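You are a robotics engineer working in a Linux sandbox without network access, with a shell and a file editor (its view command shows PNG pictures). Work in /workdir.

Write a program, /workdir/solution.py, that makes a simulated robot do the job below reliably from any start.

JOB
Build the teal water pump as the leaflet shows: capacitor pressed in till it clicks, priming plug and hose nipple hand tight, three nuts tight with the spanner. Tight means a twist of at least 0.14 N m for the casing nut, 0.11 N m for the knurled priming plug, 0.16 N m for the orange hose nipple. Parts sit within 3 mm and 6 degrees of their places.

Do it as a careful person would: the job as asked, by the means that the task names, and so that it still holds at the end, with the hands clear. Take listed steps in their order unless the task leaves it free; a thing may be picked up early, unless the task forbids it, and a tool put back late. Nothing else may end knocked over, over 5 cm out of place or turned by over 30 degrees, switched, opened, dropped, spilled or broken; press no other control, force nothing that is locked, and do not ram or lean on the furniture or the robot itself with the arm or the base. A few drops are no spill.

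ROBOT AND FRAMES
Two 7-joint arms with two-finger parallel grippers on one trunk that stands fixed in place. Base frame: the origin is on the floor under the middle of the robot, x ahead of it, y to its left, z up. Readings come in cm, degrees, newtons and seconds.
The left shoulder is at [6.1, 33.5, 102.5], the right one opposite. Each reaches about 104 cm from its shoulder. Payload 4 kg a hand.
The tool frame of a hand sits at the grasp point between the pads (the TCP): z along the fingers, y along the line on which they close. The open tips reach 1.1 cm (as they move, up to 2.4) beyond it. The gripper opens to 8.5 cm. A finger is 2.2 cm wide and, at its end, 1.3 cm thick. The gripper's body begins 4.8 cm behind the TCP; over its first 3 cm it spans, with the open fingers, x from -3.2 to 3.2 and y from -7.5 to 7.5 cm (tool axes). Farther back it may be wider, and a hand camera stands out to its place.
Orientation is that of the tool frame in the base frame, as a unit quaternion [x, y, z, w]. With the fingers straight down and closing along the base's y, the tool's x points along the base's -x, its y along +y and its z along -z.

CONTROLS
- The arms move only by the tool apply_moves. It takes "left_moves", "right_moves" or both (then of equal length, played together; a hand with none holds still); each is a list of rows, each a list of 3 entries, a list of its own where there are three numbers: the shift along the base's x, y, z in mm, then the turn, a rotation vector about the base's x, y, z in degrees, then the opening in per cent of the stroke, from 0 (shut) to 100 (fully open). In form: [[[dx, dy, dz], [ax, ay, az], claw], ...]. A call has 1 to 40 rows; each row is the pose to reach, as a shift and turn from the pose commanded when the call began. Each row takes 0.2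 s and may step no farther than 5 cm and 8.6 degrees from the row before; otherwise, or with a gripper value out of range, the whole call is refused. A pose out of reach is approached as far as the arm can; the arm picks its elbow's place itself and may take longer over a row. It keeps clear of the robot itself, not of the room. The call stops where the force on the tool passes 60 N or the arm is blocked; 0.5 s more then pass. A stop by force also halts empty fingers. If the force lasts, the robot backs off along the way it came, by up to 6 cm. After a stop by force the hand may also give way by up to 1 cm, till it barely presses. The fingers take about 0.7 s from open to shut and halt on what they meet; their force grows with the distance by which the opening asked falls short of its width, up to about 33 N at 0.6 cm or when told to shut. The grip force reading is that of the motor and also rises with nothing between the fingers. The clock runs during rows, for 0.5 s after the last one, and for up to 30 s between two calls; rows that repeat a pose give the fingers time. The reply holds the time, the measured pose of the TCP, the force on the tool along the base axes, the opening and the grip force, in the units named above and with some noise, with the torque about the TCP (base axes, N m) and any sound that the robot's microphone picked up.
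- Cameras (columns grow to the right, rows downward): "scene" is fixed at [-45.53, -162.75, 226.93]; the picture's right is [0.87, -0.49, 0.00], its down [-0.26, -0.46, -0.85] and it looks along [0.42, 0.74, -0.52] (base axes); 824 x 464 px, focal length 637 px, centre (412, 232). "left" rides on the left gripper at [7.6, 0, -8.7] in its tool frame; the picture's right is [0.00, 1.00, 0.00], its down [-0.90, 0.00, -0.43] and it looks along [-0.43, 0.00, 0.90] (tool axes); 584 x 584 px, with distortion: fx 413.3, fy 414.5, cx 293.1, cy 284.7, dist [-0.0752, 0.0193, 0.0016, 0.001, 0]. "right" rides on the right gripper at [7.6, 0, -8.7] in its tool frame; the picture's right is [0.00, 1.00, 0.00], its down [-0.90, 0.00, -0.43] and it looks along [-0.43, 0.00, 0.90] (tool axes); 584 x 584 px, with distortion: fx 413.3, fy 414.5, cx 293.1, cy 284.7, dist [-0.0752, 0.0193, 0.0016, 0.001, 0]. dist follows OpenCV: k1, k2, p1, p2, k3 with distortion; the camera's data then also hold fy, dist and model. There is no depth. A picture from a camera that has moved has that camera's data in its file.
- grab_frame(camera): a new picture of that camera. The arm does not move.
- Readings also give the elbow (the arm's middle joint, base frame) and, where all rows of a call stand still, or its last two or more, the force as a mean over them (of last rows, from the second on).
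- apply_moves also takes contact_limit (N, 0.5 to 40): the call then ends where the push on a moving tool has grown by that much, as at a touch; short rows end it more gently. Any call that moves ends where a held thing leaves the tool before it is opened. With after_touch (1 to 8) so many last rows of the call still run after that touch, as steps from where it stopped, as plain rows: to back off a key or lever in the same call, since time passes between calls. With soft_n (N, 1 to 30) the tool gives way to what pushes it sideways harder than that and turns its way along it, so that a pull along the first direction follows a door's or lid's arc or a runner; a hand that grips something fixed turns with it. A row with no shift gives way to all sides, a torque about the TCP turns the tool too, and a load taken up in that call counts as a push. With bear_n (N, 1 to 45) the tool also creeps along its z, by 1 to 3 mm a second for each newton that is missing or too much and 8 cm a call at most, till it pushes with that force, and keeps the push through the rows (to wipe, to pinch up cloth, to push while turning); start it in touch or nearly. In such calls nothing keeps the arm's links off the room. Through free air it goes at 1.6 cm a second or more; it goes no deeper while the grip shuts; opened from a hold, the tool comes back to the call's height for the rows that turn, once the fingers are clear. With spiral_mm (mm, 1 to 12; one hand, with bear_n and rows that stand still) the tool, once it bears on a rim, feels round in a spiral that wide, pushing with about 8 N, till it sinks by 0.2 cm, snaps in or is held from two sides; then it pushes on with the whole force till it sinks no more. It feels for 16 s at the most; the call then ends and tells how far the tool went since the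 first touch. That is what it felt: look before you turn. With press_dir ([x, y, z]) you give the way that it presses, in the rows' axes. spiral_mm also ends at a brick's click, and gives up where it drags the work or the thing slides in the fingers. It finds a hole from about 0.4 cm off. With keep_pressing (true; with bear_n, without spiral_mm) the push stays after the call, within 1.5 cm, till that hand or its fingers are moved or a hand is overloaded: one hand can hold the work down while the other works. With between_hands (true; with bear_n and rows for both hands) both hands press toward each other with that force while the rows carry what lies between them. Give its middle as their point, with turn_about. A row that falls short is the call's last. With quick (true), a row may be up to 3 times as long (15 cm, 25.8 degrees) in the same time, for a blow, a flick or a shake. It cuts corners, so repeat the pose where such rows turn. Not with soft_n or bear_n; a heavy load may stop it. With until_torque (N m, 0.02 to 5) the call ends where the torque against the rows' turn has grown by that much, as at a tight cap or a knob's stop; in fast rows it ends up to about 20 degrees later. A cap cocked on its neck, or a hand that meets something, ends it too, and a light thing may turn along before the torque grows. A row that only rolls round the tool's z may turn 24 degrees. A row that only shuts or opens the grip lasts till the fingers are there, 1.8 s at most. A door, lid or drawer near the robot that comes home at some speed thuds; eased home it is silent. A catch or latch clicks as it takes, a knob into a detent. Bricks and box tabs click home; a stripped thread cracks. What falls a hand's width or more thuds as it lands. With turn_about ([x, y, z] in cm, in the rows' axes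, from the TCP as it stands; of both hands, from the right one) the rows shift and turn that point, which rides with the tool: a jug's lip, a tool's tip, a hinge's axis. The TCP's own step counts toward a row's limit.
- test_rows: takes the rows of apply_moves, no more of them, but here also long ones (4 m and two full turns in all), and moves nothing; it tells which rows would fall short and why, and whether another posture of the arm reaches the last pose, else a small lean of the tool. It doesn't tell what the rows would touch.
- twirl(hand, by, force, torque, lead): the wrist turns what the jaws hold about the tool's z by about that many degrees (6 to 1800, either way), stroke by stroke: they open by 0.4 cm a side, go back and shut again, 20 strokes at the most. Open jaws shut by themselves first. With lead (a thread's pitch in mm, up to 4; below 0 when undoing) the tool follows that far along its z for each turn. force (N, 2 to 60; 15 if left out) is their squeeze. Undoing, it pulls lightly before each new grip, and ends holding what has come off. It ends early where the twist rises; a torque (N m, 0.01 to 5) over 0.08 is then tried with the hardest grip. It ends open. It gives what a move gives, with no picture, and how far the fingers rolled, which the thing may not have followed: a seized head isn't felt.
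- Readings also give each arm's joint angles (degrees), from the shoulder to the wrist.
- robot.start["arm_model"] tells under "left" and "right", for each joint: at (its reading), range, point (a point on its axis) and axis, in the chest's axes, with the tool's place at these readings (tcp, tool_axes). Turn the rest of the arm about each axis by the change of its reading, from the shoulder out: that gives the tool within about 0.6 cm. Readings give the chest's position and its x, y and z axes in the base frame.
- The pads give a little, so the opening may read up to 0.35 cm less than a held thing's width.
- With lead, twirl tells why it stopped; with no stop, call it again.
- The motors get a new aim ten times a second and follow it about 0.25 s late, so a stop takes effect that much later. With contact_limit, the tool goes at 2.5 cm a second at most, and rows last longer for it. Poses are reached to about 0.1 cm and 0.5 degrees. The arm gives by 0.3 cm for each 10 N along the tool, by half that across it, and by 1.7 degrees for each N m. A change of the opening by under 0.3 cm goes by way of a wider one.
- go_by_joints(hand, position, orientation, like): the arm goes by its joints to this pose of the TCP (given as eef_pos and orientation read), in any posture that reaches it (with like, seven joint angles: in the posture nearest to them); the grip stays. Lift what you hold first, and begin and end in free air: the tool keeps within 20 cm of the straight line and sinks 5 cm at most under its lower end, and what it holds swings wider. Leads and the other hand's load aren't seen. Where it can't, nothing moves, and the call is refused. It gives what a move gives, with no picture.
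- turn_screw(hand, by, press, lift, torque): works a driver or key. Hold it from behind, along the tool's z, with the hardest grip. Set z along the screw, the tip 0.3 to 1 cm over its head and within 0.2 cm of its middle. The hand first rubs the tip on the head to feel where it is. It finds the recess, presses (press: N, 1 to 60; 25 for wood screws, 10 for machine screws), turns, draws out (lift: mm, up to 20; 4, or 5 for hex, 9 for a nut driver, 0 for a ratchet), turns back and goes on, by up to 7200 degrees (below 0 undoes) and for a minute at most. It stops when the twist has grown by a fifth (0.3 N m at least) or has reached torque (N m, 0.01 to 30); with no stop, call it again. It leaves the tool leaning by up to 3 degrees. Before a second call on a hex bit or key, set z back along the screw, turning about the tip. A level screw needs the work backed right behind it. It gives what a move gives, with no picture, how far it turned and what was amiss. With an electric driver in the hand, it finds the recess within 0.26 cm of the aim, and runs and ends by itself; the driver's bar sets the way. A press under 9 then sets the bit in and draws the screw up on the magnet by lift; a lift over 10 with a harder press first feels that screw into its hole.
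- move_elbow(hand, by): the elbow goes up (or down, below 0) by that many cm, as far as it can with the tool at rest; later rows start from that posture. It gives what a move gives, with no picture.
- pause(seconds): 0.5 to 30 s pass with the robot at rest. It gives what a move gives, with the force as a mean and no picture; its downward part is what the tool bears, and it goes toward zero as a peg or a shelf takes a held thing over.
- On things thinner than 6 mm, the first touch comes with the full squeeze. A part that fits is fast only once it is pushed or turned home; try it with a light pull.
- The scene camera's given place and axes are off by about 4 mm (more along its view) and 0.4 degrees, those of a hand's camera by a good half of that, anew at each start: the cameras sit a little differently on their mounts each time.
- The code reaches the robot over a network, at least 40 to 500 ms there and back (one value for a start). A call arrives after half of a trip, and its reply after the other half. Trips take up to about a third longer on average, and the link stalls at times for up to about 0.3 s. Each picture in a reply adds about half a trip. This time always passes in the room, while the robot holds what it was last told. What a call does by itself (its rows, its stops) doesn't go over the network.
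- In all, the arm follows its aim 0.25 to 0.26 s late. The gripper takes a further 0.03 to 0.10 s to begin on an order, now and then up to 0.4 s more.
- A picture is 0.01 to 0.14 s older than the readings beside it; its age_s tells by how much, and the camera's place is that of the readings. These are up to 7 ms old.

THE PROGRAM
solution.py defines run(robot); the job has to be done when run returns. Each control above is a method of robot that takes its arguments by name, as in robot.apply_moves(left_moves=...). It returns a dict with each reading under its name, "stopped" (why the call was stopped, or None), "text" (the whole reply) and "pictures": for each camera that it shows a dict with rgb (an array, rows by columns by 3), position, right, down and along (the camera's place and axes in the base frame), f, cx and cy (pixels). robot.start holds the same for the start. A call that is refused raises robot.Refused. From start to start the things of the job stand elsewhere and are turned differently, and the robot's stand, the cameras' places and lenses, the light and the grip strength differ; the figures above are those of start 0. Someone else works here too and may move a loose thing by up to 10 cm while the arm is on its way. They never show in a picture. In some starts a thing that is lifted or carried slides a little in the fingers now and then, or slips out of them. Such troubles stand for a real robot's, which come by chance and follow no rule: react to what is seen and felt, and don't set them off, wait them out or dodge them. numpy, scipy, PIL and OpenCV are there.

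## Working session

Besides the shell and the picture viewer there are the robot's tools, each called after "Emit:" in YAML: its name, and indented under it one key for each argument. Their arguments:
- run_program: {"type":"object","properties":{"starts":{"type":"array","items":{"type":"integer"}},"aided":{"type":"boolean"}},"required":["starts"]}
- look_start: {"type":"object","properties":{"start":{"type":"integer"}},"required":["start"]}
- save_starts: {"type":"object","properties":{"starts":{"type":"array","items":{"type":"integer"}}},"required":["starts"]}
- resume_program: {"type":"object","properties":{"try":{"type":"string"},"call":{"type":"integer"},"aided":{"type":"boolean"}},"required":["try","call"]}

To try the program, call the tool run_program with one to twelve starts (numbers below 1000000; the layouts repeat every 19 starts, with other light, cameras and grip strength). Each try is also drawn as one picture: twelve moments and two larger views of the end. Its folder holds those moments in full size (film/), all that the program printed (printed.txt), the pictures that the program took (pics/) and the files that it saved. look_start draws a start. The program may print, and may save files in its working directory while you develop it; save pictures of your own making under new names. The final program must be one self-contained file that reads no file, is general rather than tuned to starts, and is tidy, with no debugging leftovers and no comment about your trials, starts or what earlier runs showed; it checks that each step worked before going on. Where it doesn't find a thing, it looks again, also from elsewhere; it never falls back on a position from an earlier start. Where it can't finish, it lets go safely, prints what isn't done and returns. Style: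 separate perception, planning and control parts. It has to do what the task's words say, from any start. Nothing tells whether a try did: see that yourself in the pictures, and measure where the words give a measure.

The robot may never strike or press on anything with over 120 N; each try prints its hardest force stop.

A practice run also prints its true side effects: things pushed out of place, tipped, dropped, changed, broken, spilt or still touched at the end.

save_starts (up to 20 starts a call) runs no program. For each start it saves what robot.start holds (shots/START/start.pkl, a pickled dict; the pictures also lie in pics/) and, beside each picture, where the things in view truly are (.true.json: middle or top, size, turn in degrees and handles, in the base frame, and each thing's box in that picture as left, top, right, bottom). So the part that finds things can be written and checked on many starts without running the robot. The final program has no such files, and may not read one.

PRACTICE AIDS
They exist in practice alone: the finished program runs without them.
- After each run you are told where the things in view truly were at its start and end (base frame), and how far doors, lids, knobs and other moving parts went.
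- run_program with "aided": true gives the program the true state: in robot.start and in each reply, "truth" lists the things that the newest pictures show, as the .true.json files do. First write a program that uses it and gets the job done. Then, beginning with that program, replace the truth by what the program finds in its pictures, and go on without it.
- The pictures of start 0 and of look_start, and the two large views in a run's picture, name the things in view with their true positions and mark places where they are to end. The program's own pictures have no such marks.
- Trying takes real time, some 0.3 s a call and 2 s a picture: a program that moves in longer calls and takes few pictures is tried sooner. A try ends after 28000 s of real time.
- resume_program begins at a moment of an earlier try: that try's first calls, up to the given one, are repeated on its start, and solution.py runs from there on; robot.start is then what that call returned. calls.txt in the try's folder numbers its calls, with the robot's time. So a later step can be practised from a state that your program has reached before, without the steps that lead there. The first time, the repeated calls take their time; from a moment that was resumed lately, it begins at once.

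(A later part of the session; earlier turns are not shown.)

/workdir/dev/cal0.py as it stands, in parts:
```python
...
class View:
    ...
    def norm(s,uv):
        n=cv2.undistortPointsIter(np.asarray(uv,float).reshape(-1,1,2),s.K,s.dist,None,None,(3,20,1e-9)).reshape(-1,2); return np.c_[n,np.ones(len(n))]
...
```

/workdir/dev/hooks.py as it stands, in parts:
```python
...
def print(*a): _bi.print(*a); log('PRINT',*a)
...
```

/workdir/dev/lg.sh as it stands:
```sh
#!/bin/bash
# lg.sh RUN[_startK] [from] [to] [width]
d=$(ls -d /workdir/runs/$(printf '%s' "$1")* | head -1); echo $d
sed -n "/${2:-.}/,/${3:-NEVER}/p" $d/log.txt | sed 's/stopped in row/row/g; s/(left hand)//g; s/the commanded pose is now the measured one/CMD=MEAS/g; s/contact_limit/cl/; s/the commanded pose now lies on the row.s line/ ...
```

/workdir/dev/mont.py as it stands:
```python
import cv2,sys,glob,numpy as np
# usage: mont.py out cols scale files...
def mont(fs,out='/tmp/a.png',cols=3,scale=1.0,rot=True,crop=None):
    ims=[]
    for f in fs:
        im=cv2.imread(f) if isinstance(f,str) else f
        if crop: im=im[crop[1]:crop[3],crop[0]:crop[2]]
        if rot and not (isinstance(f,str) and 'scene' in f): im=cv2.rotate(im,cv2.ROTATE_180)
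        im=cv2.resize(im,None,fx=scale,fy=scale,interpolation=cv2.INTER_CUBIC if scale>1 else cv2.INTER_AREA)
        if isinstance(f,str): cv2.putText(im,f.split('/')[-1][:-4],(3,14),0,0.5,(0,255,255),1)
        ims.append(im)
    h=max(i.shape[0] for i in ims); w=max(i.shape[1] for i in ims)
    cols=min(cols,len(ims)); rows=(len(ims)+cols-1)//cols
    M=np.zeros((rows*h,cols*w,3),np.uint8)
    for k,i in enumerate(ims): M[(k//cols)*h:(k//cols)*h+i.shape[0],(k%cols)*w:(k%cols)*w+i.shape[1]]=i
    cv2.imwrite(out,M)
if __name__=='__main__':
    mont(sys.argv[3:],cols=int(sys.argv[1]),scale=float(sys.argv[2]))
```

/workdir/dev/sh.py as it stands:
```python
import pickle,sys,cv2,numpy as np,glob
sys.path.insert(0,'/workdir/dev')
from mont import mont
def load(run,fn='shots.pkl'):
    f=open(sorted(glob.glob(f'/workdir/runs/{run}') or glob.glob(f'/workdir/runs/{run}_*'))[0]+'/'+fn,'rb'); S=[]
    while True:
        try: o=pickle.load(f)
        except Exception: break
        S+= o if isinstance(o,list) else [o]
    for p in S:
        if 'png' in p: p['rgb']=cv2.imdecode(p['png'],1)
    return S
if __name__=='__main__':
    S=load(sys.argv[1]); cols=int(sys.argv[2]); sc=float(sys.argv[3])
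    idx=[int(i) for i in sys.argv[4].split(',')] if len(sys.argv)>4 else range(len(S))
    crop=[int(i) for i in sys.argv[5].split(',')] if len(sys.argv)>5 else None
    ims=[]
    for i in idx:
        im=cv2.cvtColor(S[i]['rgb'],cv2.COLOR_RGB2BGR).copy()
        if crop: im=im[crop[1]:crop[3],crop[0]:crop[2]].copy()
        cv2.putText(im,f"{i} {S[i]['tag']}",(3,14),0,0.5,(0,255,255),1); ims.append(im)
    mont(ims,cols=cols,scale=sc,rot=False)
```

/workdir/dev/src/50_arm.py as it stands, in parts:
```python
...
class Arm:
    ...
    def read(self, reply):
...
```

```bash
cd /workdir; dev/lg.sh 025_start1 "^#730 " "PRINT" 330 | cut -c1-220 | head -90; grep -n "nut \[" runs/025_start1/log.txt | tail -22 | sed 's/.*picture/picture/' | cut -c1-250
```

```text
/workdir/runs/025_start1
#730 picture 108 T spanner [66.4,42.4,89.6] y166.0 t0
    sight_ring refine (73.81,40.54,89.20) y166.2 l0.1 d[-0.01 -0.02  0.  ] dy0.0 s0.78
    sight_ring refine (73.80,40.58,88.89) y0.0 l0.0 d[-0.1   0.06  0.  ] dy0.0 s0.90
#731 apply [4] [0.6,2.5,0.0] r1.8 c0  t1722.9 -> [66.6,42.66,91.54] y-16.2 l0.7 F[-0.8,-0.1,-0.3] T[0.02,-0.04,0.03] w1.36 g34.4 e28 
#733 picture 109 T spanner [66.4,42.6,89.7] y165.0 t0
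    sight_ring refine (73.79,40.62,89.23) y164.7 l0.2 d[-0.    0.04  0.02] dy0.0 s0.81
    sight_ring refine (73.80,40.59,88.89) y0.0 l0.0 d[-0.11  0.08  0.  ] dy0.0 s0.94
#734 apply [1] [0.0,0.0,0.0] r0.0 c0  t1726.6 -> [66.6,42.66,91.53] y-16.2 l0.7 F[-0.1,0.4,-1.2] T[0.01,0.01,0.01] w1.36 g34.9 e28 
    foot_height 15.22
#735 apply [7] [-0.0,-0.0,-11.2] r0.0 c0  t1729.0 -> [66.62,42.61,90.4] y-16.2 l0.7 F[0.3,0.4,-1.2] T[-0.02,0.01,-0.01] w1.36 g34.4 e28 
#736 pause   t1730.5 -> [66.63,42.62,90.42] y-16.2 l0.7 F[-0.2,0.5,0.0] T[-0.03,0.01,0.03] w1.36 g34.8 e28 
#737 apply [3] [-0.0,-0.0,-2.0] r0.0 c0  t1732.2 -> [66.63,42.63,90.23] y-16.2 l0.7 F[0.7,0.1,-0.8] T[0.03,-0.04,-0.06] w1.36 g34.8 e27 
#738 pause   t1733.6 -> [66.64,42.63,90.21] y-16.2 l0.7 F[0.2,-0.5,-0.9] T[0.0,-0.03,-0.01] w1.36 g34.7 e27 
#739 apply [3] [-0.0,-0.0,-2.0] r0.0 c0  t1735.3 -> [66.62,42.64,90.04] y-16.2 l0.7 F[-0.6,-1.1,-0.8] T[-0.01,-0.04,-0.03] w1.36 g35.1 e27 
#740 apply [2] [1.2,3.7,0.0] r3.0 c0  t1736.7 -> [66.73,43.0,89.98] y-19.2 l0.6 F[0.3,-0.7,-1.3] T[-0.03,-0.02,-0.03] w1.36 g34.7 e28 
#741 pause   t1738.3 -> [66.73,42.99,89.99] y-19.2 l0.6 F[0.8,-0.3,-0.6] T[-0.02,-0.04,-0.02] w1.36 g34.9 e28 
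    twist -0.018
#742 apply [2] [1.4,3.7,0.0] r3.0 c0  t1739.7 -> [66.86,43.37,89.98] y-22.3 l0.5 F[-1.8,-0.6,0.5] T[-0.04,-0.04,-0.08] w1.36 g34.7 e28 
#743 pause   t1741.3 -> [66.87,43.38,89.99] y-22.4 l0.6 F[-0.7,-0.2,-1.0] T[-0.02,0.01,-0.09] w1.36 g35.1 e28 
    twist -0.057
#744 apply [2] [1.6,3.6,0.0] r3.0 c0  t1742.7 -> [67.01,43.74,89.99] y-25.4 l0.5 F[-0.8,-0.2,-0.9] T[0.0,-0.01,0.01] w1.36 g34.4 e29 
#745 pause   t1744.3 -> [67.01,43.73,89.98] y-25.3 l0.6 F[-0.5,0.3,0.8] T[0.04,-0.01,0.06] w1.36 g35.1 e29 
    twist 0.055
#746 apply [2] [1.7,3.5,0.0] r3.0 c0  t1745.7 -> [67.2,44.07,90.01] y-28.2 l0.6 F[-0.2,1.5,-1.6] T[0.03,0.02,0.1] w1.36 g35.2 e29 
#747 pause   t1747.3 -> [67.21,44.08,90.03] y-28.2 l0.5 F[0.0,0.0,-0.4] T[-0.02,0.0,0.04] w1.36 g34.9 e29 
    twist 0.040
#748 apply [2] [1.9,3.4,0.0] r3.0 c0  t1748.7 -> [67.39,44.43,89.99] y-31.4 l0.7 F[-1.3,-0.3,-0.3] T[-0.06,0.0,0.0] w1.36 g34.6 e29 
#749 pause   t1750.3 -> [67.4,44.43,89.99] y-31.4 l0.8 F[-0.1,-0.5,-0.8] T[-0.04,0.01,0.02] w1.36 g34.8 e29 
    twist 0.056
#750 apply [2] [2.1,3.3,0.0] r3.0 c0  t1751.7 -> [67.61,44.79,89.99] y-34.4 l0.5 F[-2.2,-0.2,0.3] T[-0.04,-0.02,-0.03] w1.36 g34.6 e30 
#751 pause   t1753.3 -> [67.61,44.79,89.99] y-34.4 l0.6 F[-1.1,-1.3,0.1] T[-0.06,0.01,-0.07] w1.36 g35.3 e30 
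    twist 0.057
#752 apply [2] [2.3,3.2,0.0] r3.0 c0  t1754.7 -> [67.83,45.08,89.94] y-37.3 l0.3 F[-0.2,-0.9,-0.7] T[-0.07,-0.06,-0.03] w1.36 g34.8 e31 
#753 pause   t1756.3 -> [67.84,45.08,89.94] y-37.3 l0.5 F[-0.2,-1.0,-1.0] T[-0.01,0.0,-0.01] w1.36 g34.9 e31 
    twist 0.059
#754 apply [2] [2.4,3.1,0.0] r3.0 c0  t1757.8 -> [68.09,45.4,89.99] y-40.2 l0.6 F[-0.2,-2.1,-1.7] T[-0.06,-0.01,-0.01] w1.36 g34.4 e31 
#755 pause   t1759.3 -> [68.09,45.39,90.0] y-40.2 l0.6 F[-0.4,0.1,0.2] T[-0.04,-0.01,0.01] w1.36 g34.3 e31 
    twist 0.023
#756 apply [2] [2.6,2.9,0.0] r3.0 c0  t1760.7 -> [68.35,45.67,89.98] y-43.3 l0.6 F[-0.2,0.3,0.2] T[-0.11,-0.08,0.04] w1.36 g34.6 e31 
#757 pause   t1762.3 -> [68.35,45.68,89.99] y-43.4 l0.8 F[0.0,-0.1,0.0] T[-0.07,-0.03,-0.03] w1.36 g35.0 e31 
    twist -0.025
#758 apply [2] [2.7,2.8,0.0] r3.0 c0  t1763.7 -> [68.6,45.94,89.95] y-46.2 l0.6 F[0.8,-1.5,-1.1] T[-0.09,-0.01,0.05] w1.36 g34.4 e32 
#759 pause   t1765.3 -> [68.6,45.94,89.95] y-46.2 l0.6 F[1.4,-1.8,-0.4] T[-0.03,-0.02,-0.01] w1.36 g35.1 e32 
    twist 0.009
#760 apply [2] [2.9,2.6,0.0] r3.0 c0  t1766.8 -> [68.9,46.23,89.99] y-49.3 l0.5 F[-0.2,-0.5,-0.1] T[-0.04,-0.05,0.03] w1.36 g34.7 e32 
#761 pause   t1768.4 -> [68.92,46.24,89.99] y-49.5 l0.5 F[-0.5,-1.0,0.8] T[-0.09,-0.03,-0.07] w1.36 g35.0 e32 
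    twist 0.007
#762 apply [2] [3.0,2.5,0.0] r3.0 c0  t1769.8 -> [69.22,46.47,89.97] y-52.3 l0.5 F[-0.5,-1.2,-0.3] T[-0.07,0.01,0.0] w1.36 g34.3 e33 
#763 pause   t1771.4 -> [69.22,46.48,89.96] y-52.4 l0.5 F[-0.7,-0.1,-1.0] T[-0.03,-0.01,-0.04] w1.36 g35.1 e33 
    twist 0.006
#764 apply [2] [3.1,2.3,0.0] r3.0 c0  t1772.8 -> [69.52,46.69,89.99] y-55.4 l0.7 F[-0.9,-1.8,-0.4] T[-0.02,0.01,-0.03] w1.36 g34.7 e33 
#765 pause   t1774.4 -> [69.5,46.68,89.99] y-55.3 l0.7 F[-0.1,-0.1,-1.7] T[-0.01,0.03,0.0] w1.36 g35.0 e33 
    twist 0.010
#766 apply [2] [3.3,2.2,0.0] r3.0 c0  t1775.8 -> [69.86,46.9,89.97] y-58.2 l0.5 F[-1.6,0.0,1.0] T[-0.07,0.02,-0.02] w1.36 g35.1 e33 
#767 pause   t1777.4 -> [69.86,46.91,89.97] y-58.3 l0.5 F[-1.5,0.1,0.0] T[-0.09,-0.02,-0.04] w1.36 g35.0 e33 
    twist 0.051
#768 apply [2] [3.4,2.0,0.0] r3.0 c0  t1778.9 -> [70.19,47.11,89.99] y-61.4 l0.7 F[0.1,0.9,-1.6] T[-0.03,0.0,0.13] w1.36 g34.1 e34 
#769 pause   t1780.5 -> [70.18,47.11,89.98] y-61.4 l0.7 F[1.1,1.6,-0.6] T[-0.04,-0.02,0.1] w1.36 g34.6 e34 
    twist -0.030
#770 apply [2] [3.5,1.8,0.0] r3.0 c0  t1782.0 -> [70.55,47.3,89.93] y-64.4 l0.5 F[0.4,-0.8,0.1] T[-0.06,-0.02,0.11] w1.36 g34.6 e34 
#771 pause   t1783.6 -> [70.55,47.3,89.93] y-64.4 l0.5 F[0.2,0.8,-0.5] T[-0.04,-0.04,0.12] w1.36 g35.4 e34 
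    twist 0.081
#772 apply [2] [3.6,1.6,0.0] r3.0 c0  t1785.0 -> [70.89,47.43,89.95] y-67.2 l0.6 F[-1.2,-1.3,0.2] T[-0.14,0.03,0.06] w1.36 g34.6 e35 
#773 pause   t1786.6 -> [70.9,47.43,89.96] y-67.3 l0.7 F[-0.2,-0.6,-0.5] T[-0.12,0.0,0.0] w1.36 g34.3 e35 
    twist 0.031
#774 apply [2] [3.6,1.4,0.0] r3.0 c0  t1788.1 -> [71.21,47.59,89.94] y-70.0 l0.5 F[-0.2,-1.6,-2.9] T[0.04,0.03,0.02] w1.36 g34.5 e35 
#775 pause   t1789.7 -> [71.22,47.59,89.96] y-70.2 l0.6 F[-0.5,-1.2,-2.4] T[0.07,0.01,-0.02] w1.36 g34.4 e35 
    twist 0.046
#776 apply [2] [3.7,1.2,0.0] r3.0 c0  t1791.1 -> [71.64,47.72,89.98] y-73.4 l0.5 F[-0.8,-2.2,-0.7] T[-0.12,0.06,-0.06] w1.36 g34.9 e35 
#777 pause   t1792.7 -> [71.63,47.72,89.97] y-73.4 l0.5 F[-1.9,-2.7,-1.3] T[-0.1,0.0,0.01] w1.36 g34.8 e35 
    twist 0.204
#778 apply [2] [3.8,1.0,0.0] r3.0 c0  t1794.1 -> [71.99,47.8,89.94] y-76.4 l0.5 F[-1.4,-0.3,0.0] T[-0.08,0.0,0.03] w1.36 g35.0 e36 
#779 pause   t1795.7 -> [71.99,47.8,89.94] y-76.4 l0.5 F[-0.8,-2.0,0.0] T[-0.06,0.03,-0.02] w1.36 g34.6 e36 
    twist 0.074
#780 apply [2] [3.8,0.8,0.0] r3.0 c0  t1797.1 -> [72.35,47.89,89.99] y-79.3 l0.7 F[1.2,-0.1,-0.6] T[0.0,0.02,0.17] w1.36 g35.4 e36 
#781 pause   t1798.7 -> [72.35,47.9,89.98] y-79.3 l0.7 F[-0.1,0.1,-0.6] T[-0.03,0.01,0.19] w1.36 g34.5 e36 
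    twist 0.196
#782 apply [2] [3.9,0.6,0.0] r3.0 c0  t1800.1 -> [72.72,47.97,89.96] y-82.1 l0.5 F[1.7,0.0,-0.8] T[-0.08,-0.01,0.13] w1.36 g34.3 e36 
#783 pause   t1801.8 -> [72.72,47.97,89.97] y-82.1 l0.6 F[1.2,-0.5,0.0] T[-0.04,-0.03,0.11] w1.36 g35.2 e37 
    twist 0.027
#784 apply [1] [-3.9,-0.6,0.0] r3.0 c0  t1803.0 -> [72.34,47.9,90.04] y-79.3 l0.5 F[0.6,0.1,-0.7] T[0.0,0.0,0.04] w1.36 g35.0 e36 
    foot_height 13.77
#785 apply [4] [0.0,0.0,14.1] r0.0 c0  t1804.8 -> [72.37,47.88,91.42] y-79.4 l0.6 F[-0.8,-0.2,-1.2] T[0.0,-0.05,-0.01] w1.36 g34.8 e37 
#786 apply [8] [-55.6,-49.9,0.7] r60.2 c0  t1807.4 -> [66.89,42.95,91.5] y-19.3 l0.7 F[0.3,-0.6,-0.8] T[0.01,-0.03,-0.03] w1.36 g35.2 e28 
#788 picture 110 T nut [73.8,40.6,87.9] y73.0 t0; spanner [66.7,42.9,89.6] y161.0 t0
    sight_ring refine (73.94,40.50,89.16) y161.5 l0.2 d[-0.02 -0.   -0.01] dy0.0 s0.81
    sight_ring refine (73.80,40.58,88.89) y0.0 l0.0 d[-0.1   0.07  0.  ] dy0.0 s0.93
#789 apply [6] [6.7,16.9,0.0] r13.8 c0  t1812.1 -> [67.53,44.6,91.48] y-32.7 l0.7 F[-0.8,0.4,-0.1] T[0.01,-0.02,-0.01] w1.36 g34.6 e30 
#791 picture 111 T spanner [67.4,44.6,89.6] y148.0 t0
picture 0 T housing [76.6,29.7,81.4] y-90.0 t0; rotor [72.4,55.5,82.3] y-82.0 t0; bearing [56.2,42.8,75.5] y-87.0 t0; shield [71.0,43.2,75.3] y-92.0 t0; gasket [55.8,52.0,76.1] y-87.0 t0; seal [56.5,36.8,75.7] y-87.0 t0; impeller [56.8,29.8,75.7] y-8
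picture 2 T nut [62.1,10.6,75.5] y-93.0 t0; holder [71.3,9.5,74.9] y-89.0 t0; spanner [53.1,8.3,75.8] y-80.0 t2; rest [53.1,8.3,74.8] y-80.0 t0
picture 81 T nut [62.3,15.1,78.5] y-92.0 t1
picture 82 T nut [72.1,31.8,95.0] y-123.0 t15
picture 83 T nut [73.4,31.0,91.1] y-123.0 t1
picture 85 T nut [62.1,10.6,78.5] y-93.0 t0
picture 86 T nut [73.2,30.9,87.9] y134.0 t0; nut [73.8,39.2,94.8] y-2.0 t15
picture 87 T gasket [70.7,36.0,86.5] y-150.0 t0; nut [73.8,40.4,91.0] y-2.0 t0
picture 88 T shield [71.2,35.1,86.1] y-154.0 t0; casing [70.5,34.6,89.7] y-153.0 t1; nut [73.2,30.9,87.9] y138.0 t0; nut [73.7,39.1,94.8] y-4.0 t15
picture 89 T nut [73.8,40.5,91.0] y-3.0 t0
picture 91 T nut [62.5,19.5,78.5] y-92.0 t1
picture 92 T nut [63.4,35.3,95.0] y-64.0 t15; nut [73.2,30.9,87.9] y152.0 t0; nut [73.8,40.6,88.0] y-178.0 t0
picture 93 T nut [64.7,35.9,90.9] y-63.0 t0
picture 94 T shield [71.1,35.1,86.1] y-154.0 t0; nut [63.5,35.4,95.0] y-63.0 t40; nut [73.2,30.9,87.9] y151.0 t0; nut [73.8,40.6,88.0] y179.0 t0
picture 95 T nut [64.7,36.0,90.7] y-63.0 t25
picture 98 T nut [73.2,30.9,87.9] y154.0 t0; spanner [71.2,23.5,89.4] y-105.0 t1
picture 102 T housing [70.0,37.2,81.4] y-154.0 t0; casing [70.5,34.6,89.7] y-153.0 t0; capacitor [67.3,42.7,81.3] y-127.0 t0; nut [65.1,36.3,87.9] y13.0 t0; nut [73.8,40.6,88.0] y-180.0 t0; spanner [67.2,44.1,89.5] y152.0 t1
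picture 107 T gasket [70.6,36.0,86.5] y-150.0 t0; casing [70.5,34.6,89.7] y-154.0 t0; nut [65.1,36.3,87.9] y37.0 t0; nut [73.8,40.6,87.9] y132.0 t0; spanner [66.7,43.0,89.6] y162.0 t0
picture 110 T nut [73.8,40.6,87.9] y73.0 t0; spanner [66.7,42.9,89.6] y161.0 t0
picture 139 T nut [73.8,40.6,87.9] y74.0 t0; spanner [66.9,42.9,88.2] y161.0 t13
```

```bash
cd /workdir; python3 dev/sh.py 025_start1 4 1.9 98,101,102,106,107,108,110,111 200,60,400,260
```

```text
(no output)
```

View /tmp/a.png

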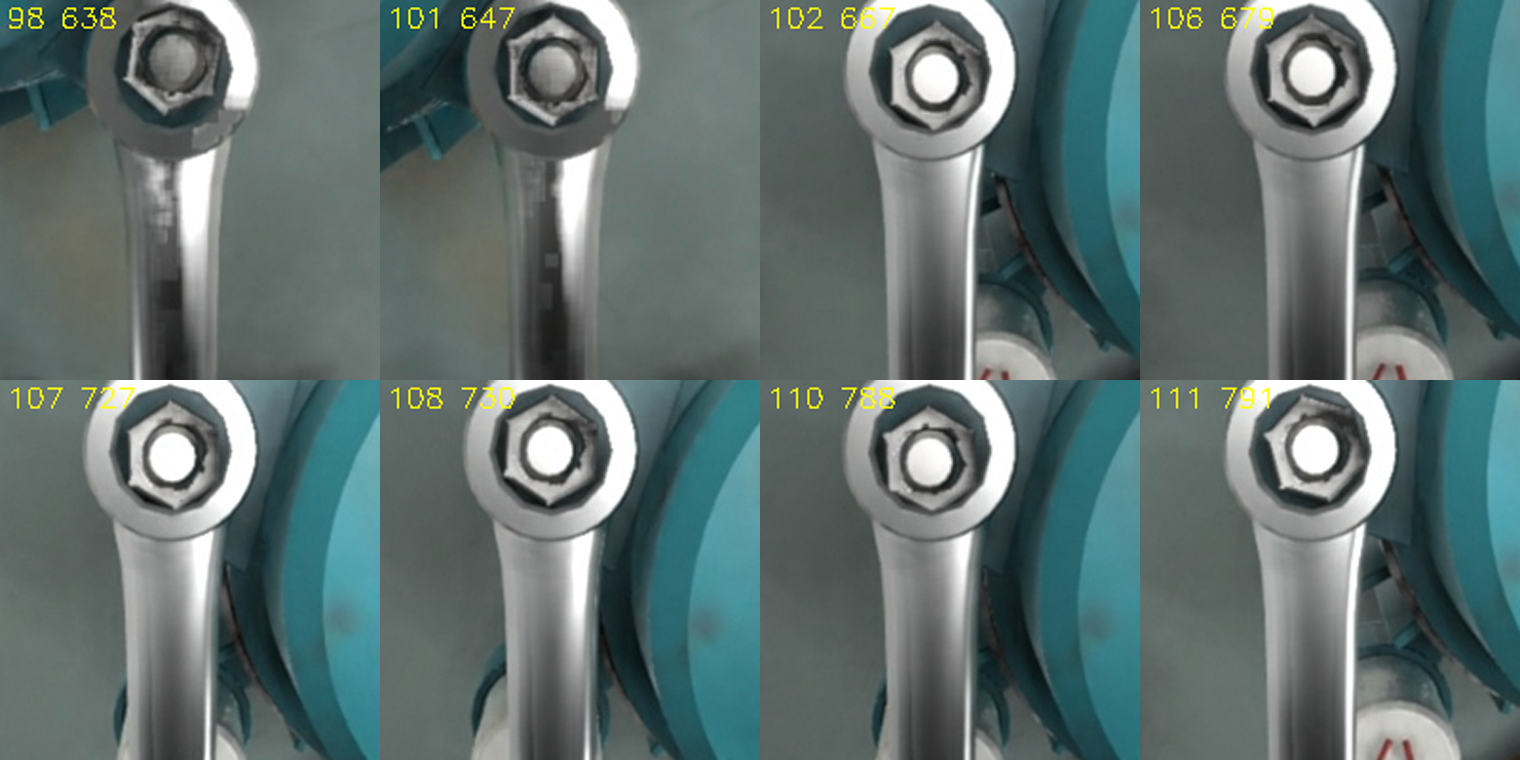

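```bash
cd /workdir; dev/lg.sh 025_start1 "^#791 " "PRINT" 330 | cut -c1-200 | head -70; grep "picture 1[1-4][0-9]" runs/025_start1/log.txt | sed 's/.*picture/picture/' | cut -c1-150 | head -40
```

```text
/workdir/runs/025_start1
#791 picture 111 T spanner [67.4,44.6,89.6] y148.0 t0
    sight_ring refine (73.86,40.63,89.18) y148.2 l0.1 d[0.02 0.02 0.01] dy0.0 s0.80
    sight_ring refine (73.83,40.59,88.89) y0.0 l0.0 d[-0.08  0.08  0.  ] dy0.0 s0.89
#792 apply [5] [9.0,11.6,0.0] r11.5 c0  t1816.5 -> [68.44,45.81,91.49] y-44.3 l0.8 F[0.1,0.2,-0.8] T[-0.03,0.0,0.0] w1.36 g34.3 e32 
#794 picture 112 T spanner [68.3,45.9,89.6] y137.0 t0
    sight_ring refine (73.81,40.63,89.19) y136.6 l0.2 d[-0.02 -0.01  0.01] dy0.0 s0.80
    sight_ring refine (73.82,40.58,88.89) y0.0 l0.0 d[-0.09  0.07  0.  ] dy0.0 s0.89
#795 apply [4] [-0.1,-0.6,0.0] r0.2 c0  t1820.8 -> [68.48,45.67,91.46] y-44.3 l0.8 F[-1.3,0.5,-0.9] T[0.0,0.06,-0.04] w1.36 g35.4 e32 
#797 picture 113 T spanner [68.3,45.7,89.6] y137.0 t0
    sight_ring refine (73.84,40.51,89.16) y136.6 l0.2 d[-0.01  0.01 -0.01] dy0.0 s0.78
    sight_ring refine (73.82,40.59,88.89) y0.0 l0.0 d[-0.08  0.08  0.  ] dy0.0 s0.90
#798 apply [4] [2.5,3.3,0.0] r2.8 c0  t1825.0 -> [68.62,46.08,91.46] y-46.9 l0.8 F[0.2,-0.9,-0.1] T[0.01,-0.01,0.03] w1.36 g34.8 e32 
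#800 picture 114 T spanner [68.5,46.1,89.6] y134.0 t0
    sight_ring refine (73.78,40.67,89.17) y134.0 l0.2 d[ 0.04 -0.    0.02] dy0.0 s0.80
    sight_ring refine (73.82,40.60,88.89) y0.0 l0.0 d[-0.09  0.09  0.  ] dy0.0 s0.88
#801 apply [4] [1.5,0.5,0.0] r1.2 c0  t1829.3 -> [68.85,46.06,91.44] y-48.3 l0.7 F[-0.1,0.2,-1.4] T[0.0,-0.02,0.03] w1.36 g34.6 e32 
#802 apply [1] [0.0,0.0,0.0] r0.0 c0  t1830.5 -> [68.86,46.06,91.45] y-48.3 l0.7 F[0.1,0.5,-0.6] T[0.01,-0.01,-0.02] w1.36 g35.0 e32 
    foot_height 15.16
#803 apply [7] [-0.0,-0.0,-10.6] r0.0 c0  t1832.9 -> [68.77,46.1,90.53] y-48.1 l0.6 F[-0.1,1.0,2.4] T[-0.11,-0.18,0.07] w1.36 g34.9 e32 
#804 pause   t1834.4 -> [68.77,46.09,90.46] y-48.1 l0.6 F[-1.2,2.6,3.1] T[-0.1,-0.12,0.11] w1.36 g34.1 e32 
    foot_height 14.22
#805 apply [1] [0.0,0.0,2.8] r0.0 c0  t1835.8 -> [68.77,46.08,90.59] y-48.3 l0.7 F[0.2,0.0,-0.2] T[0.01,-0.02,-0.03] w1.36 g34.6 e32 
#806 apply [1] [-3.7,-3.6,0.0] r4.0 c0  t1836.9 -> [68.42,45.63,90.71] y-44.4 l0.7 F[-0.9,-1.3,0.0] T[-0.01,0.02,-0.01] w1.36 g35.1 e31 
    foot_height 14.42
#807 apply [3] [-0.0,-0.0,-3.2] r0.0 c0  t1838.6 -> [68.41,45.73,90.49] y-44.4 l0.6 F[-0.3,-0.1,0.6] T[-0.06,-0.02,0.02] w1.36 g34.9 e31 
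#808 pause   t1840.1 -> [68.41,45.73,90.48] y-44.4 l0.6 F[-0.1,-0.7,0.0] T[-0.06,-0.07,0.03] w1.36 g34.8 e31 
#809 apply [3] [-0.0,-0.0,-2.0] r0.0 c0  t1841.7 -> [68.44,45.72,90.34] y-44.5 l0.6 F[-0.7,0.6,3.2] T[-0.17,-0.15,-0.03] w1.36 g35.2 e32 
#810 pause   t1843.2 -> [68.44,45.72,90.31] y-44.4 l0.6 F[0.5,-0.1,2.3] T[-0.11,-0.14,-0.01] w1.36 g35.2 e31 
    foot_height 14.06
#811 apply [2] [0.0,0.0,4.4] r0.0 c0  t1844.6 -> [68.4,45.69,90.58] y-44.4 l0.7 F[-0.1,-0.4,-0.8] T[0.0,0.0,-0.03] w1.36 g34.7 e31 
#812 apply [2] [7.7,7.0,0.0] r8.0 c0  t1846.0 -> [69.19,46.47,90.52] y-52.4 l0.7 F[-0.3,-0.3,-0.2] T[0.0,-0.02,0.02] w1.36 g34.9 e32 
    foot_height 14.23
#813 apply [2] [-0.0,-0.0,-1.3] r0.0 c0  t1847.4 -> [69.17,46.41,90.44] y-52.4 l0.7 F[0.0,-0.1,-1.3] T[-0.03,0.02,-0.01] w1.36 g34.7 e32 
#814 pause   t1848.9 -> [69.18,46.42,90.46] y-52.4 l0.7 F[0.3,0.1,-0.7] T[-0.02,0.0,-0.02] w1.36 g34.4 e32 
#815 apply [3] [-0.0,-0.0,-2.0] r0.0 c0  t1850.5 -> [69.19,46.41,90.33] y-52.4 l0.7 F[0.1,0.2,0.3] T[0.03,-0.02,-0.04] w1.36 g34.3 e33 
#816 pause   t1852.0 -> [69.19,46.42,90.33] y-52.4 l0.7 F[-0.1,-0.4,-0.5] T[0.0,-0.03,-0.01] w1.36 g35.2 e33 
#817 apply [3] [-0.0,-0.0,-2.0] r0.0 c0  t1853.6 -> [69.2,46.45,90.24] y-52.5 l0.6 F[-0.2,0.6,2.4] T[-0.12,-0.15,-0.05] w1.36 g34.6 e33 
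#818 apply [2] [3.1,2.3,0.0] r3.0 c0  t1855.0 -> [69.52,46.62,90.15] y-55.3 l0.3 F[-0.1,-0.4,2.4] T[-0.15,-0.14,0.0] w1.36 g34.1 e33 
#819 pause   t1856.6 -> [69.49,46.64,90.15] y-55.3 l0.3 F[0.7,-0.8,2.3] T[-0.19,-0.13,0.01] w1.36 g33.9 e33 
    twist 0.002
#820 apply [2] [3.2,2.2,0.0] r3.0 c0  t1858.0 -> [69.84,46.91,90.15] y-58.2 l0.7 F[-2.6,1.4,1.0] T[-0.07,-0.03,0.01] w1.36 g35.0 e34 
#821 pause   t1859.6 -> [69.85,46.89,90.18] y-58.2 l0.8 F[-1.7,2.2,0.5] T[-0.05,0.0,-0.05] w1.36 g34.6 e34 
    twist -0.030
#822 apply [2] [3.3,2.0,0.0] r3.0 c0  t1861.0 -> [70.1,47.08,90.15] y-61.2 l0.6 F[0.8,0.1,0.8] T[-0.05,-0.09,0.04] w1.36 g34.7 e34 
#823 pause   t1862.7 -> [70.11,47.09,90.17] y-61.3 l0.7 F[-0.9,0.1,0.7] T[-0.07,-0.08,-0.03] w1.36 g34.8 e34 
    twist 0.025
#824 apply [2] [3.4,1.8,0.0] r3.0 c0  t1864.0 -> [70.48,47.24,90.14] y-64.1 l0.5 F[-0.1,0.6,1.0] T[-0.06,-0.03,0.0] w1.36 g35.2 e34 
#825 pause   t1865.7 -> [70.49,47.23,90.15] y-64.1 l0.6 F[0.1,0.6,0.8] T[-0.06,-0.05,-0.01] w1.36 g35.1 e34 
    twist -0.037
#826 apply [2] [3.5,1.7,0.0] r3.0 c0  t1867.1 -> [70.88,47.4,90.13] y-67.6 l0.5 F[-0.9,-0.1,1.2] T[-0.14,-0.08,-0.01] w1.36 g34.6 e35 
#827 pause   t1868.7 -> [70.87,47.4,90.13] y-67.4 l0.5 F[0.5,-0.2,1.7] T[-0.13,-0.05,0.04] w1.36 g35.1 e35 
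    twist 0.012
#828 apply [2] [3.6,1.5,0.0] r3.0 c0  t1870.1 -> [71.21,47.6,90.11] y-70.5 l0.7 F[0.3,-0.1,1.0] T[-0.08,0.02,-0.01] w1.36 g34.8 e35 
#829 pause   t1871.7 -> [71.23,47.61,90.08] y-70.2 l0.8 F[0.7,0.9,-0.2] T[-0.04,-0.01,0.04] w1.36 g34.6 e35 
    twist -0.032
#830 apply [2] [3.7,1.3,0.0] r3.0 c0  t1873.2 -> [71.56,47.7,90.13] y-73.5 l0.6 F[-0.4,0.9,0.7] T[-0.07,0.02,-0.01] w1.36 g34.9 e35 
#831 pause   t1874.8 -> [71.55,47.7,90.12] y-73.5 l0.7 F[0.7,0.2,-0.1] T[-0.05,-0.01,-0.01] w1.36 g34.5 e36 
    twist -0.064
#832 apply [2] [3.8,1.1,0.0] r3.0 c0  t1876.2 -> [71.96,47.78,90.14] y-76.2 l0.7 F[1.1,0.0,-0.1] T[-0.05,-0.04,0.04] w1.36 g34.6 e36 
#833 pause   t1877.8 -> [71.96,47.79,90.13] y-76.2 l0.7 F[0.5,-0.1,0.3] T[0.0,-0.03,0.03] w1.36 g34.8 e36 
    twist -0.004
#834 apply [2] [3.8,0.9,0.0] r3.0 c0  t1879.2 -> [72.34,47.91,90.07] y-79.3 l0.6 F[0.5,0.7,-0.6] T[-0.03,-0.04,0.03] w1.36 g34.6 e37 
#835 pause   t1880.8 -> [72.33,47.88,90.07] y-79.2 l0.7 F[0.6,-0.3,-0.4] T[0.01,-0.03,0.02] w1.36 g34.7 e36 
    twist -0.019
#836 apply [2] [3.8,0.7,0.0] r3.0 c0  t1882.2 -> [72.71,47.99,90.05] y-82.3 l0.6 F[0.6,0.1,-0.2] T[-0.04,-0.01,0.04] w1.36 g34.6 e37 
#837 pause   t1883.8 -> [72.7,47.98,90.06] y-82.3 l0.7 F[0.1,0.7,-0.1] T[-0.02,-0.02,0.04] w1.36 g34.8 e37 
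    twist 0.025
#838 apply [1] [-3.8,-0.7,0.0] r3.0 c0  t1885.1 -> [72.35,47.96,90.15] y-79.1 l0.6 F[-0.4,0.2,-1.3] T[-0.02,0.01,0.0] w1.36 g35.5 e36 
    foot_height 13.89
picture 110 T nut [73.8,40.6,87.9] y73.0 t0; spanner [66.7,42.9,89.6] y161.0 t0
picture 111 T spanner [67.4,44.6,89.6] y148.0 t0
picture 112 T spanner [68.3,45.9,89.6] y137.0 t0
picture 113 T spanner [68.3,45.7,89.6] y137.0 t0
picture 114 T spanner [68.5,46.1,89.6] y134.0 t0
picture 115 T spanner [66.6,42.9,89.6] y162.0 t3
picture 116 T spanner [66.5,42.6,89.6] y164.0 t3
picture 117 T spanner [66.4,42.5,89.6] y165.0 t3
picture 118 T spanner [66.5,42.6,89.6] y165.0 t3
picture 119 T spanner [66.7,42.9,89.2] y161.0 t6
picture 120 T spanner [66.6,42.8,89.2] y163.0 t6
picture 121 T spanner [66.5,42.4,89.2] y166.0 t6
picture 122 T spanner [66.7,43.0,89.2] y162.0 t6
picture 123 
picture 124 T spanner [66.7,43.0,88.8] y161.0 t8
picture 125 T spanner [66.5,42.3,88.8] y166.0 t8
picture 126 T spanner [66.8,42.9,88.8] y162.0 t8
picture 127 T spanner [66.8,43.1,88.8] y161.0 t8
picture 128 T spanner [66.6,42.3,88.8] y166.0 t8
picture 129 T spanner [66.8,42.9,88.6] y162.0 t9
picture 130 T spanner [66.4,41.3,88.6] y174.0 t9
picture 131 T spanner [66.6,42.4,88.6] y165.0 t9
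picture 132 
picture 133 T spanner [66.6,42.4,88.6] y166.0 t9
picture 134 T housing [70.1,37.2,81.4] y-154.0 t0; spanner [66.8,42.9,88.4] y161.0 t10
picture 135 T spanner [66.6,42.2,88.4] y166.0 t10
picture 136 T spanner [66.6,42.2,88.4] y167.0 t10
picture 137 T spanner [66.7,42.6,88.4] y165.0 t10
picture 138 T spanner [66.6,42.3,88.4] y166.0 t10
picture 139 T nut [73.8,40.6,87.9] y74.0 t0; spanner [66.9,42.9,88.2] y161.0 t13
picture 140 T spanner [66.7,42.2,88.2] y167.0 t13
picture 141 T spanner [66.9,43.0,88.2] y160.0 t13
picture 142 T spanner [66.7,42.2,88.2] y168.0 t13
picture 143 T spanner [66.9,42.8,88.2] y161.0 t13
picture 144 T spanner [52.9,8.5,77.2] y-81.0 t15
```

```bash
cd /workdir; grep -B7 -A1 "slipped out" runs/02[45]_start*/log.txt | sed 's/runs.//; s/.log.txt//' | cut -c1-270; ls runs/025_start1
```

```text
024_start2-#148 apply [3] [0.0,0.0,30.0] r0.0 c0  t264.4 -> [69.61,44.81,81.47] y-4.9 l0.2 F[0.4,-0.9,-3.0] T[-0.02,-0.01,-0.01] w4.19 g39.4 e36 
024_start2-#149 apply [5] [-1.0,-0.7,149.9] r0.2 c0  t266.0 -> [69.61,44.75,96.26] y-5.0 l0.1 F[-0.9,0.5,-4.0] T[-0.02,-0.03,-0.01] w4.19 g39.2 e37 
024_start2-#150 go_by   t268.6 -> [64.17,29.96,97.19] y0.3 l14.9 F[0.3,-0.5,-2.3] T[0.0,0.03,-0.01] w4.19 g39.4 e30 
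024_start2-#152 picture 23 T shield [65.9,30.0,94.4] y-89.0 t15
024_start2-    sight_pump refine (73.76,30.04,74.04) y0.4 l0.0 d[-0.02  0.02  0.  ] dy-0.1 s0.38
024_start2-    check_hold in_hand end shield (65.20,29.94,92.90) y0.6 l15.0 change p[ 0.01 -0.06  0.01] r[ 0.1 -0.1  0. ] s0.59
024_start2-#153 apply [4] [96.8,1.3,-15.1] r15.1 c0  t272.6 -> [73.6,30.18,95.93] y0.3 l0.2 F[-1.1,0.3,0.0] T[0.01,-0.02,0.0] w0.0 g32.2 e31 stopped in row 4 (left hand): the held thing left the tool; the commanded pose is now the measured one
024_start2:PRINT fitting the end shield: it slipped out of the fingers
024_start2-#154 apply [2] [0.0,0.0,0.0] r0.0 c100  t274.4 -> [73.6,30.18,95.93] y0.3 l0.2 F[0.2,-0.2,0.1] T[0.01,-0.01,-0.03] w8.52 g0.0 e31 
--
025_start10-#243 picture 39 
025_start10-    spot detect shaft seal (55.96,41.55,75.07) y0.0 l0.0 s0.63
025_start10-#244 apply [6] [0.6,0.3,-27.0] r0.0 c47 {'contact_limit': 6} t434.1 -> [56.04,41.55,79.57] y0.1 l0.0 F[-0.1,0.1,0.8] T[0.01,0.04,-0.02] w3.99 g0.0 e34 
025_start10-#245 apply [8] [0.0,0.0,-19.0] r0.0 c47 {'contact_limit': 5} t436.5 -> [55.97,41.51,77.73] y0.1 l0.0 F[-0.3,0.6,-0.4] T[0.0,-0.04,0.01] w3.99 g0.0 e34 
025_start10-#246 apply [4] [0.0,0.0,0.0] r0.0 c47  t437.9 -> [55.96,41.51,77.73] y0.1 l0.0 F[0.3,-0.6,0.5] T[0.05,-0.02,0.02] w3.99 g0.1 e34 
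025_start10-#247 apply [2] [0.0,0.0,0.0] r0.0 c0  t439.3 -> [55.96,41.51,77.73] y0.1 l0.0 F[-0.1,0.5,0.3] T[-0.01,-0.03,0.01] w2.36 g44.1 e34 
025_start10-#248 apply [3] [0.0,0.0,30.0] r0.0 c0  t440.5 -> [55.92,41.5,80.68] y0.2 l0.0 F[-0.6,0.8,-1.2] T[-0.04,-0.01,-0.01] w1.56 g1.6 e34 
025_start10:PRINT fitting the shaft seal: it slipped out of the fingers
025_start10-#250 apply [3] [0.0,0.0,40.0] r0.0 c0  t442.4 -> [55.92,41.49,80.68] y0.1 l0.0 F[0.5,0.5,0.4] T[-0.03,-0.05,0.01] w0.03 g36.5 e34 stopped in row 1 (left hand): the held thing left the tool; the commanded pose is now the measured one
--
025_start2-#465 go_by   t908.6 -> [59.35,36.47,103.73] y-0.3 l25.5 F[0.0,-0.9,0.5] T[0.01,-0.03,-0.01] w1.26 g40.1 e34 
025_start2-#467 picture 74 
025_start2-    find_pump detect pump (70.52,36.47,74.07) y-57.8 l0.0 s0.41 | (64.82,36.26,74.07) y2.6 l0.0 s0.08
025_start2-    find_pump refine (70.52,36.47,74.07) y-57.8 l0.0 d[0. 0. 0.] dy0.0 s0.41
025_start2-PRINT running down nut 2: the pump was not where it had been
025_start2-PRINT Not done: running down nut 2; running down nut 3; tightening nut 1; tightening nut 2; tightening nut 3; tightening nut 1 again; tightening nut 2 again; tightening nut 3 again; putting the spanner back; screwing in the priming plug; screwing in the hose 
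025_start2-#468 go_by   t913.0 -> [63.88,14.07,99.23] y0.1 l6.8 F[0.2,-3.2,-1.7] T[0.29,0.01,0.01] w0.0 g28.4 e23 heard: thud | stopped (left hand): the held thing left the tool; the commanded pose is now the measured one
025_start2:PRINT setting down what is held: it slipped out of the fingers
025_start2-PRINT Traceback (most recent call last):
calls.txt
ck
film
film.png
log.txt
pics
printed.txt
shots.pkl
solution.py
```

```bash
cd /workdir; cat > /tmp/mv.py <<'E'
exec(open('dev/pt.py').read())
import glob
for d in sorted(glob.glob('runs/02[45]_start*')):
    f=open(d+'/shots.pkl','rb'); S=[]
    while True:
        try: S.append(pickle.load(f))
        except Exception: break
    last={}
    for i,p in enumerate(S):
        for t in p['truth'] or []:
            k=t['name']; c=np.array(t['centre'])
            if k=='casing nut' or 'lead' in k or 'test' in k or k=='teal pump housing' or 'plug' in k and 'prim' not in k: continue
            if k in last and np.linalg.norm((c-last[k][1])[:2])>0.5 and t['foot_top_z'][0]<76.6 and last[k][2]['foot_top_z'][0]<76.6:
                print(d,k,last[k][0],last[k][1],last[k][2].get('yaw'),'->',i,p['tag'],c,t.get('yaw'),t.get('tilt'))
            last[k]=(i,c,t)
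E
python3 /tmp/mv.py
```

```text
runs/024_start1 pump bearing 18 [56.2 42.8 75.5] -87.0 -> 19 119 [55.1 41.2 75.5] -86.0 0
runs/024_start4 end shield 21 [71.8 44.7 75.3] -90.0 -> 22 134 [80.3 42.9 75.3] -90.0 0
runs/024_start7 pump bearing 18 [56.3 43.4 75.5] -88.0 -> 19 124 [58.1 42.5 75.5] -86.0 0
runs/025_start10 shaft seal 36 [56.1 36.2 75.7] -98.0 -> 37 230 [55.9 41.5 75.7] -98.0 0
runs/025_start12 end shield 26 [75.5 44.1 75.3] -91.0 -> 27 157 [68.3 49.5 75.3] -91.0 0
runs/025_start9 end shield 24 [71.8 44.7 75.3] -90.0 -> 25 135 [69.3 51.8 75.3] -90.0 0
```

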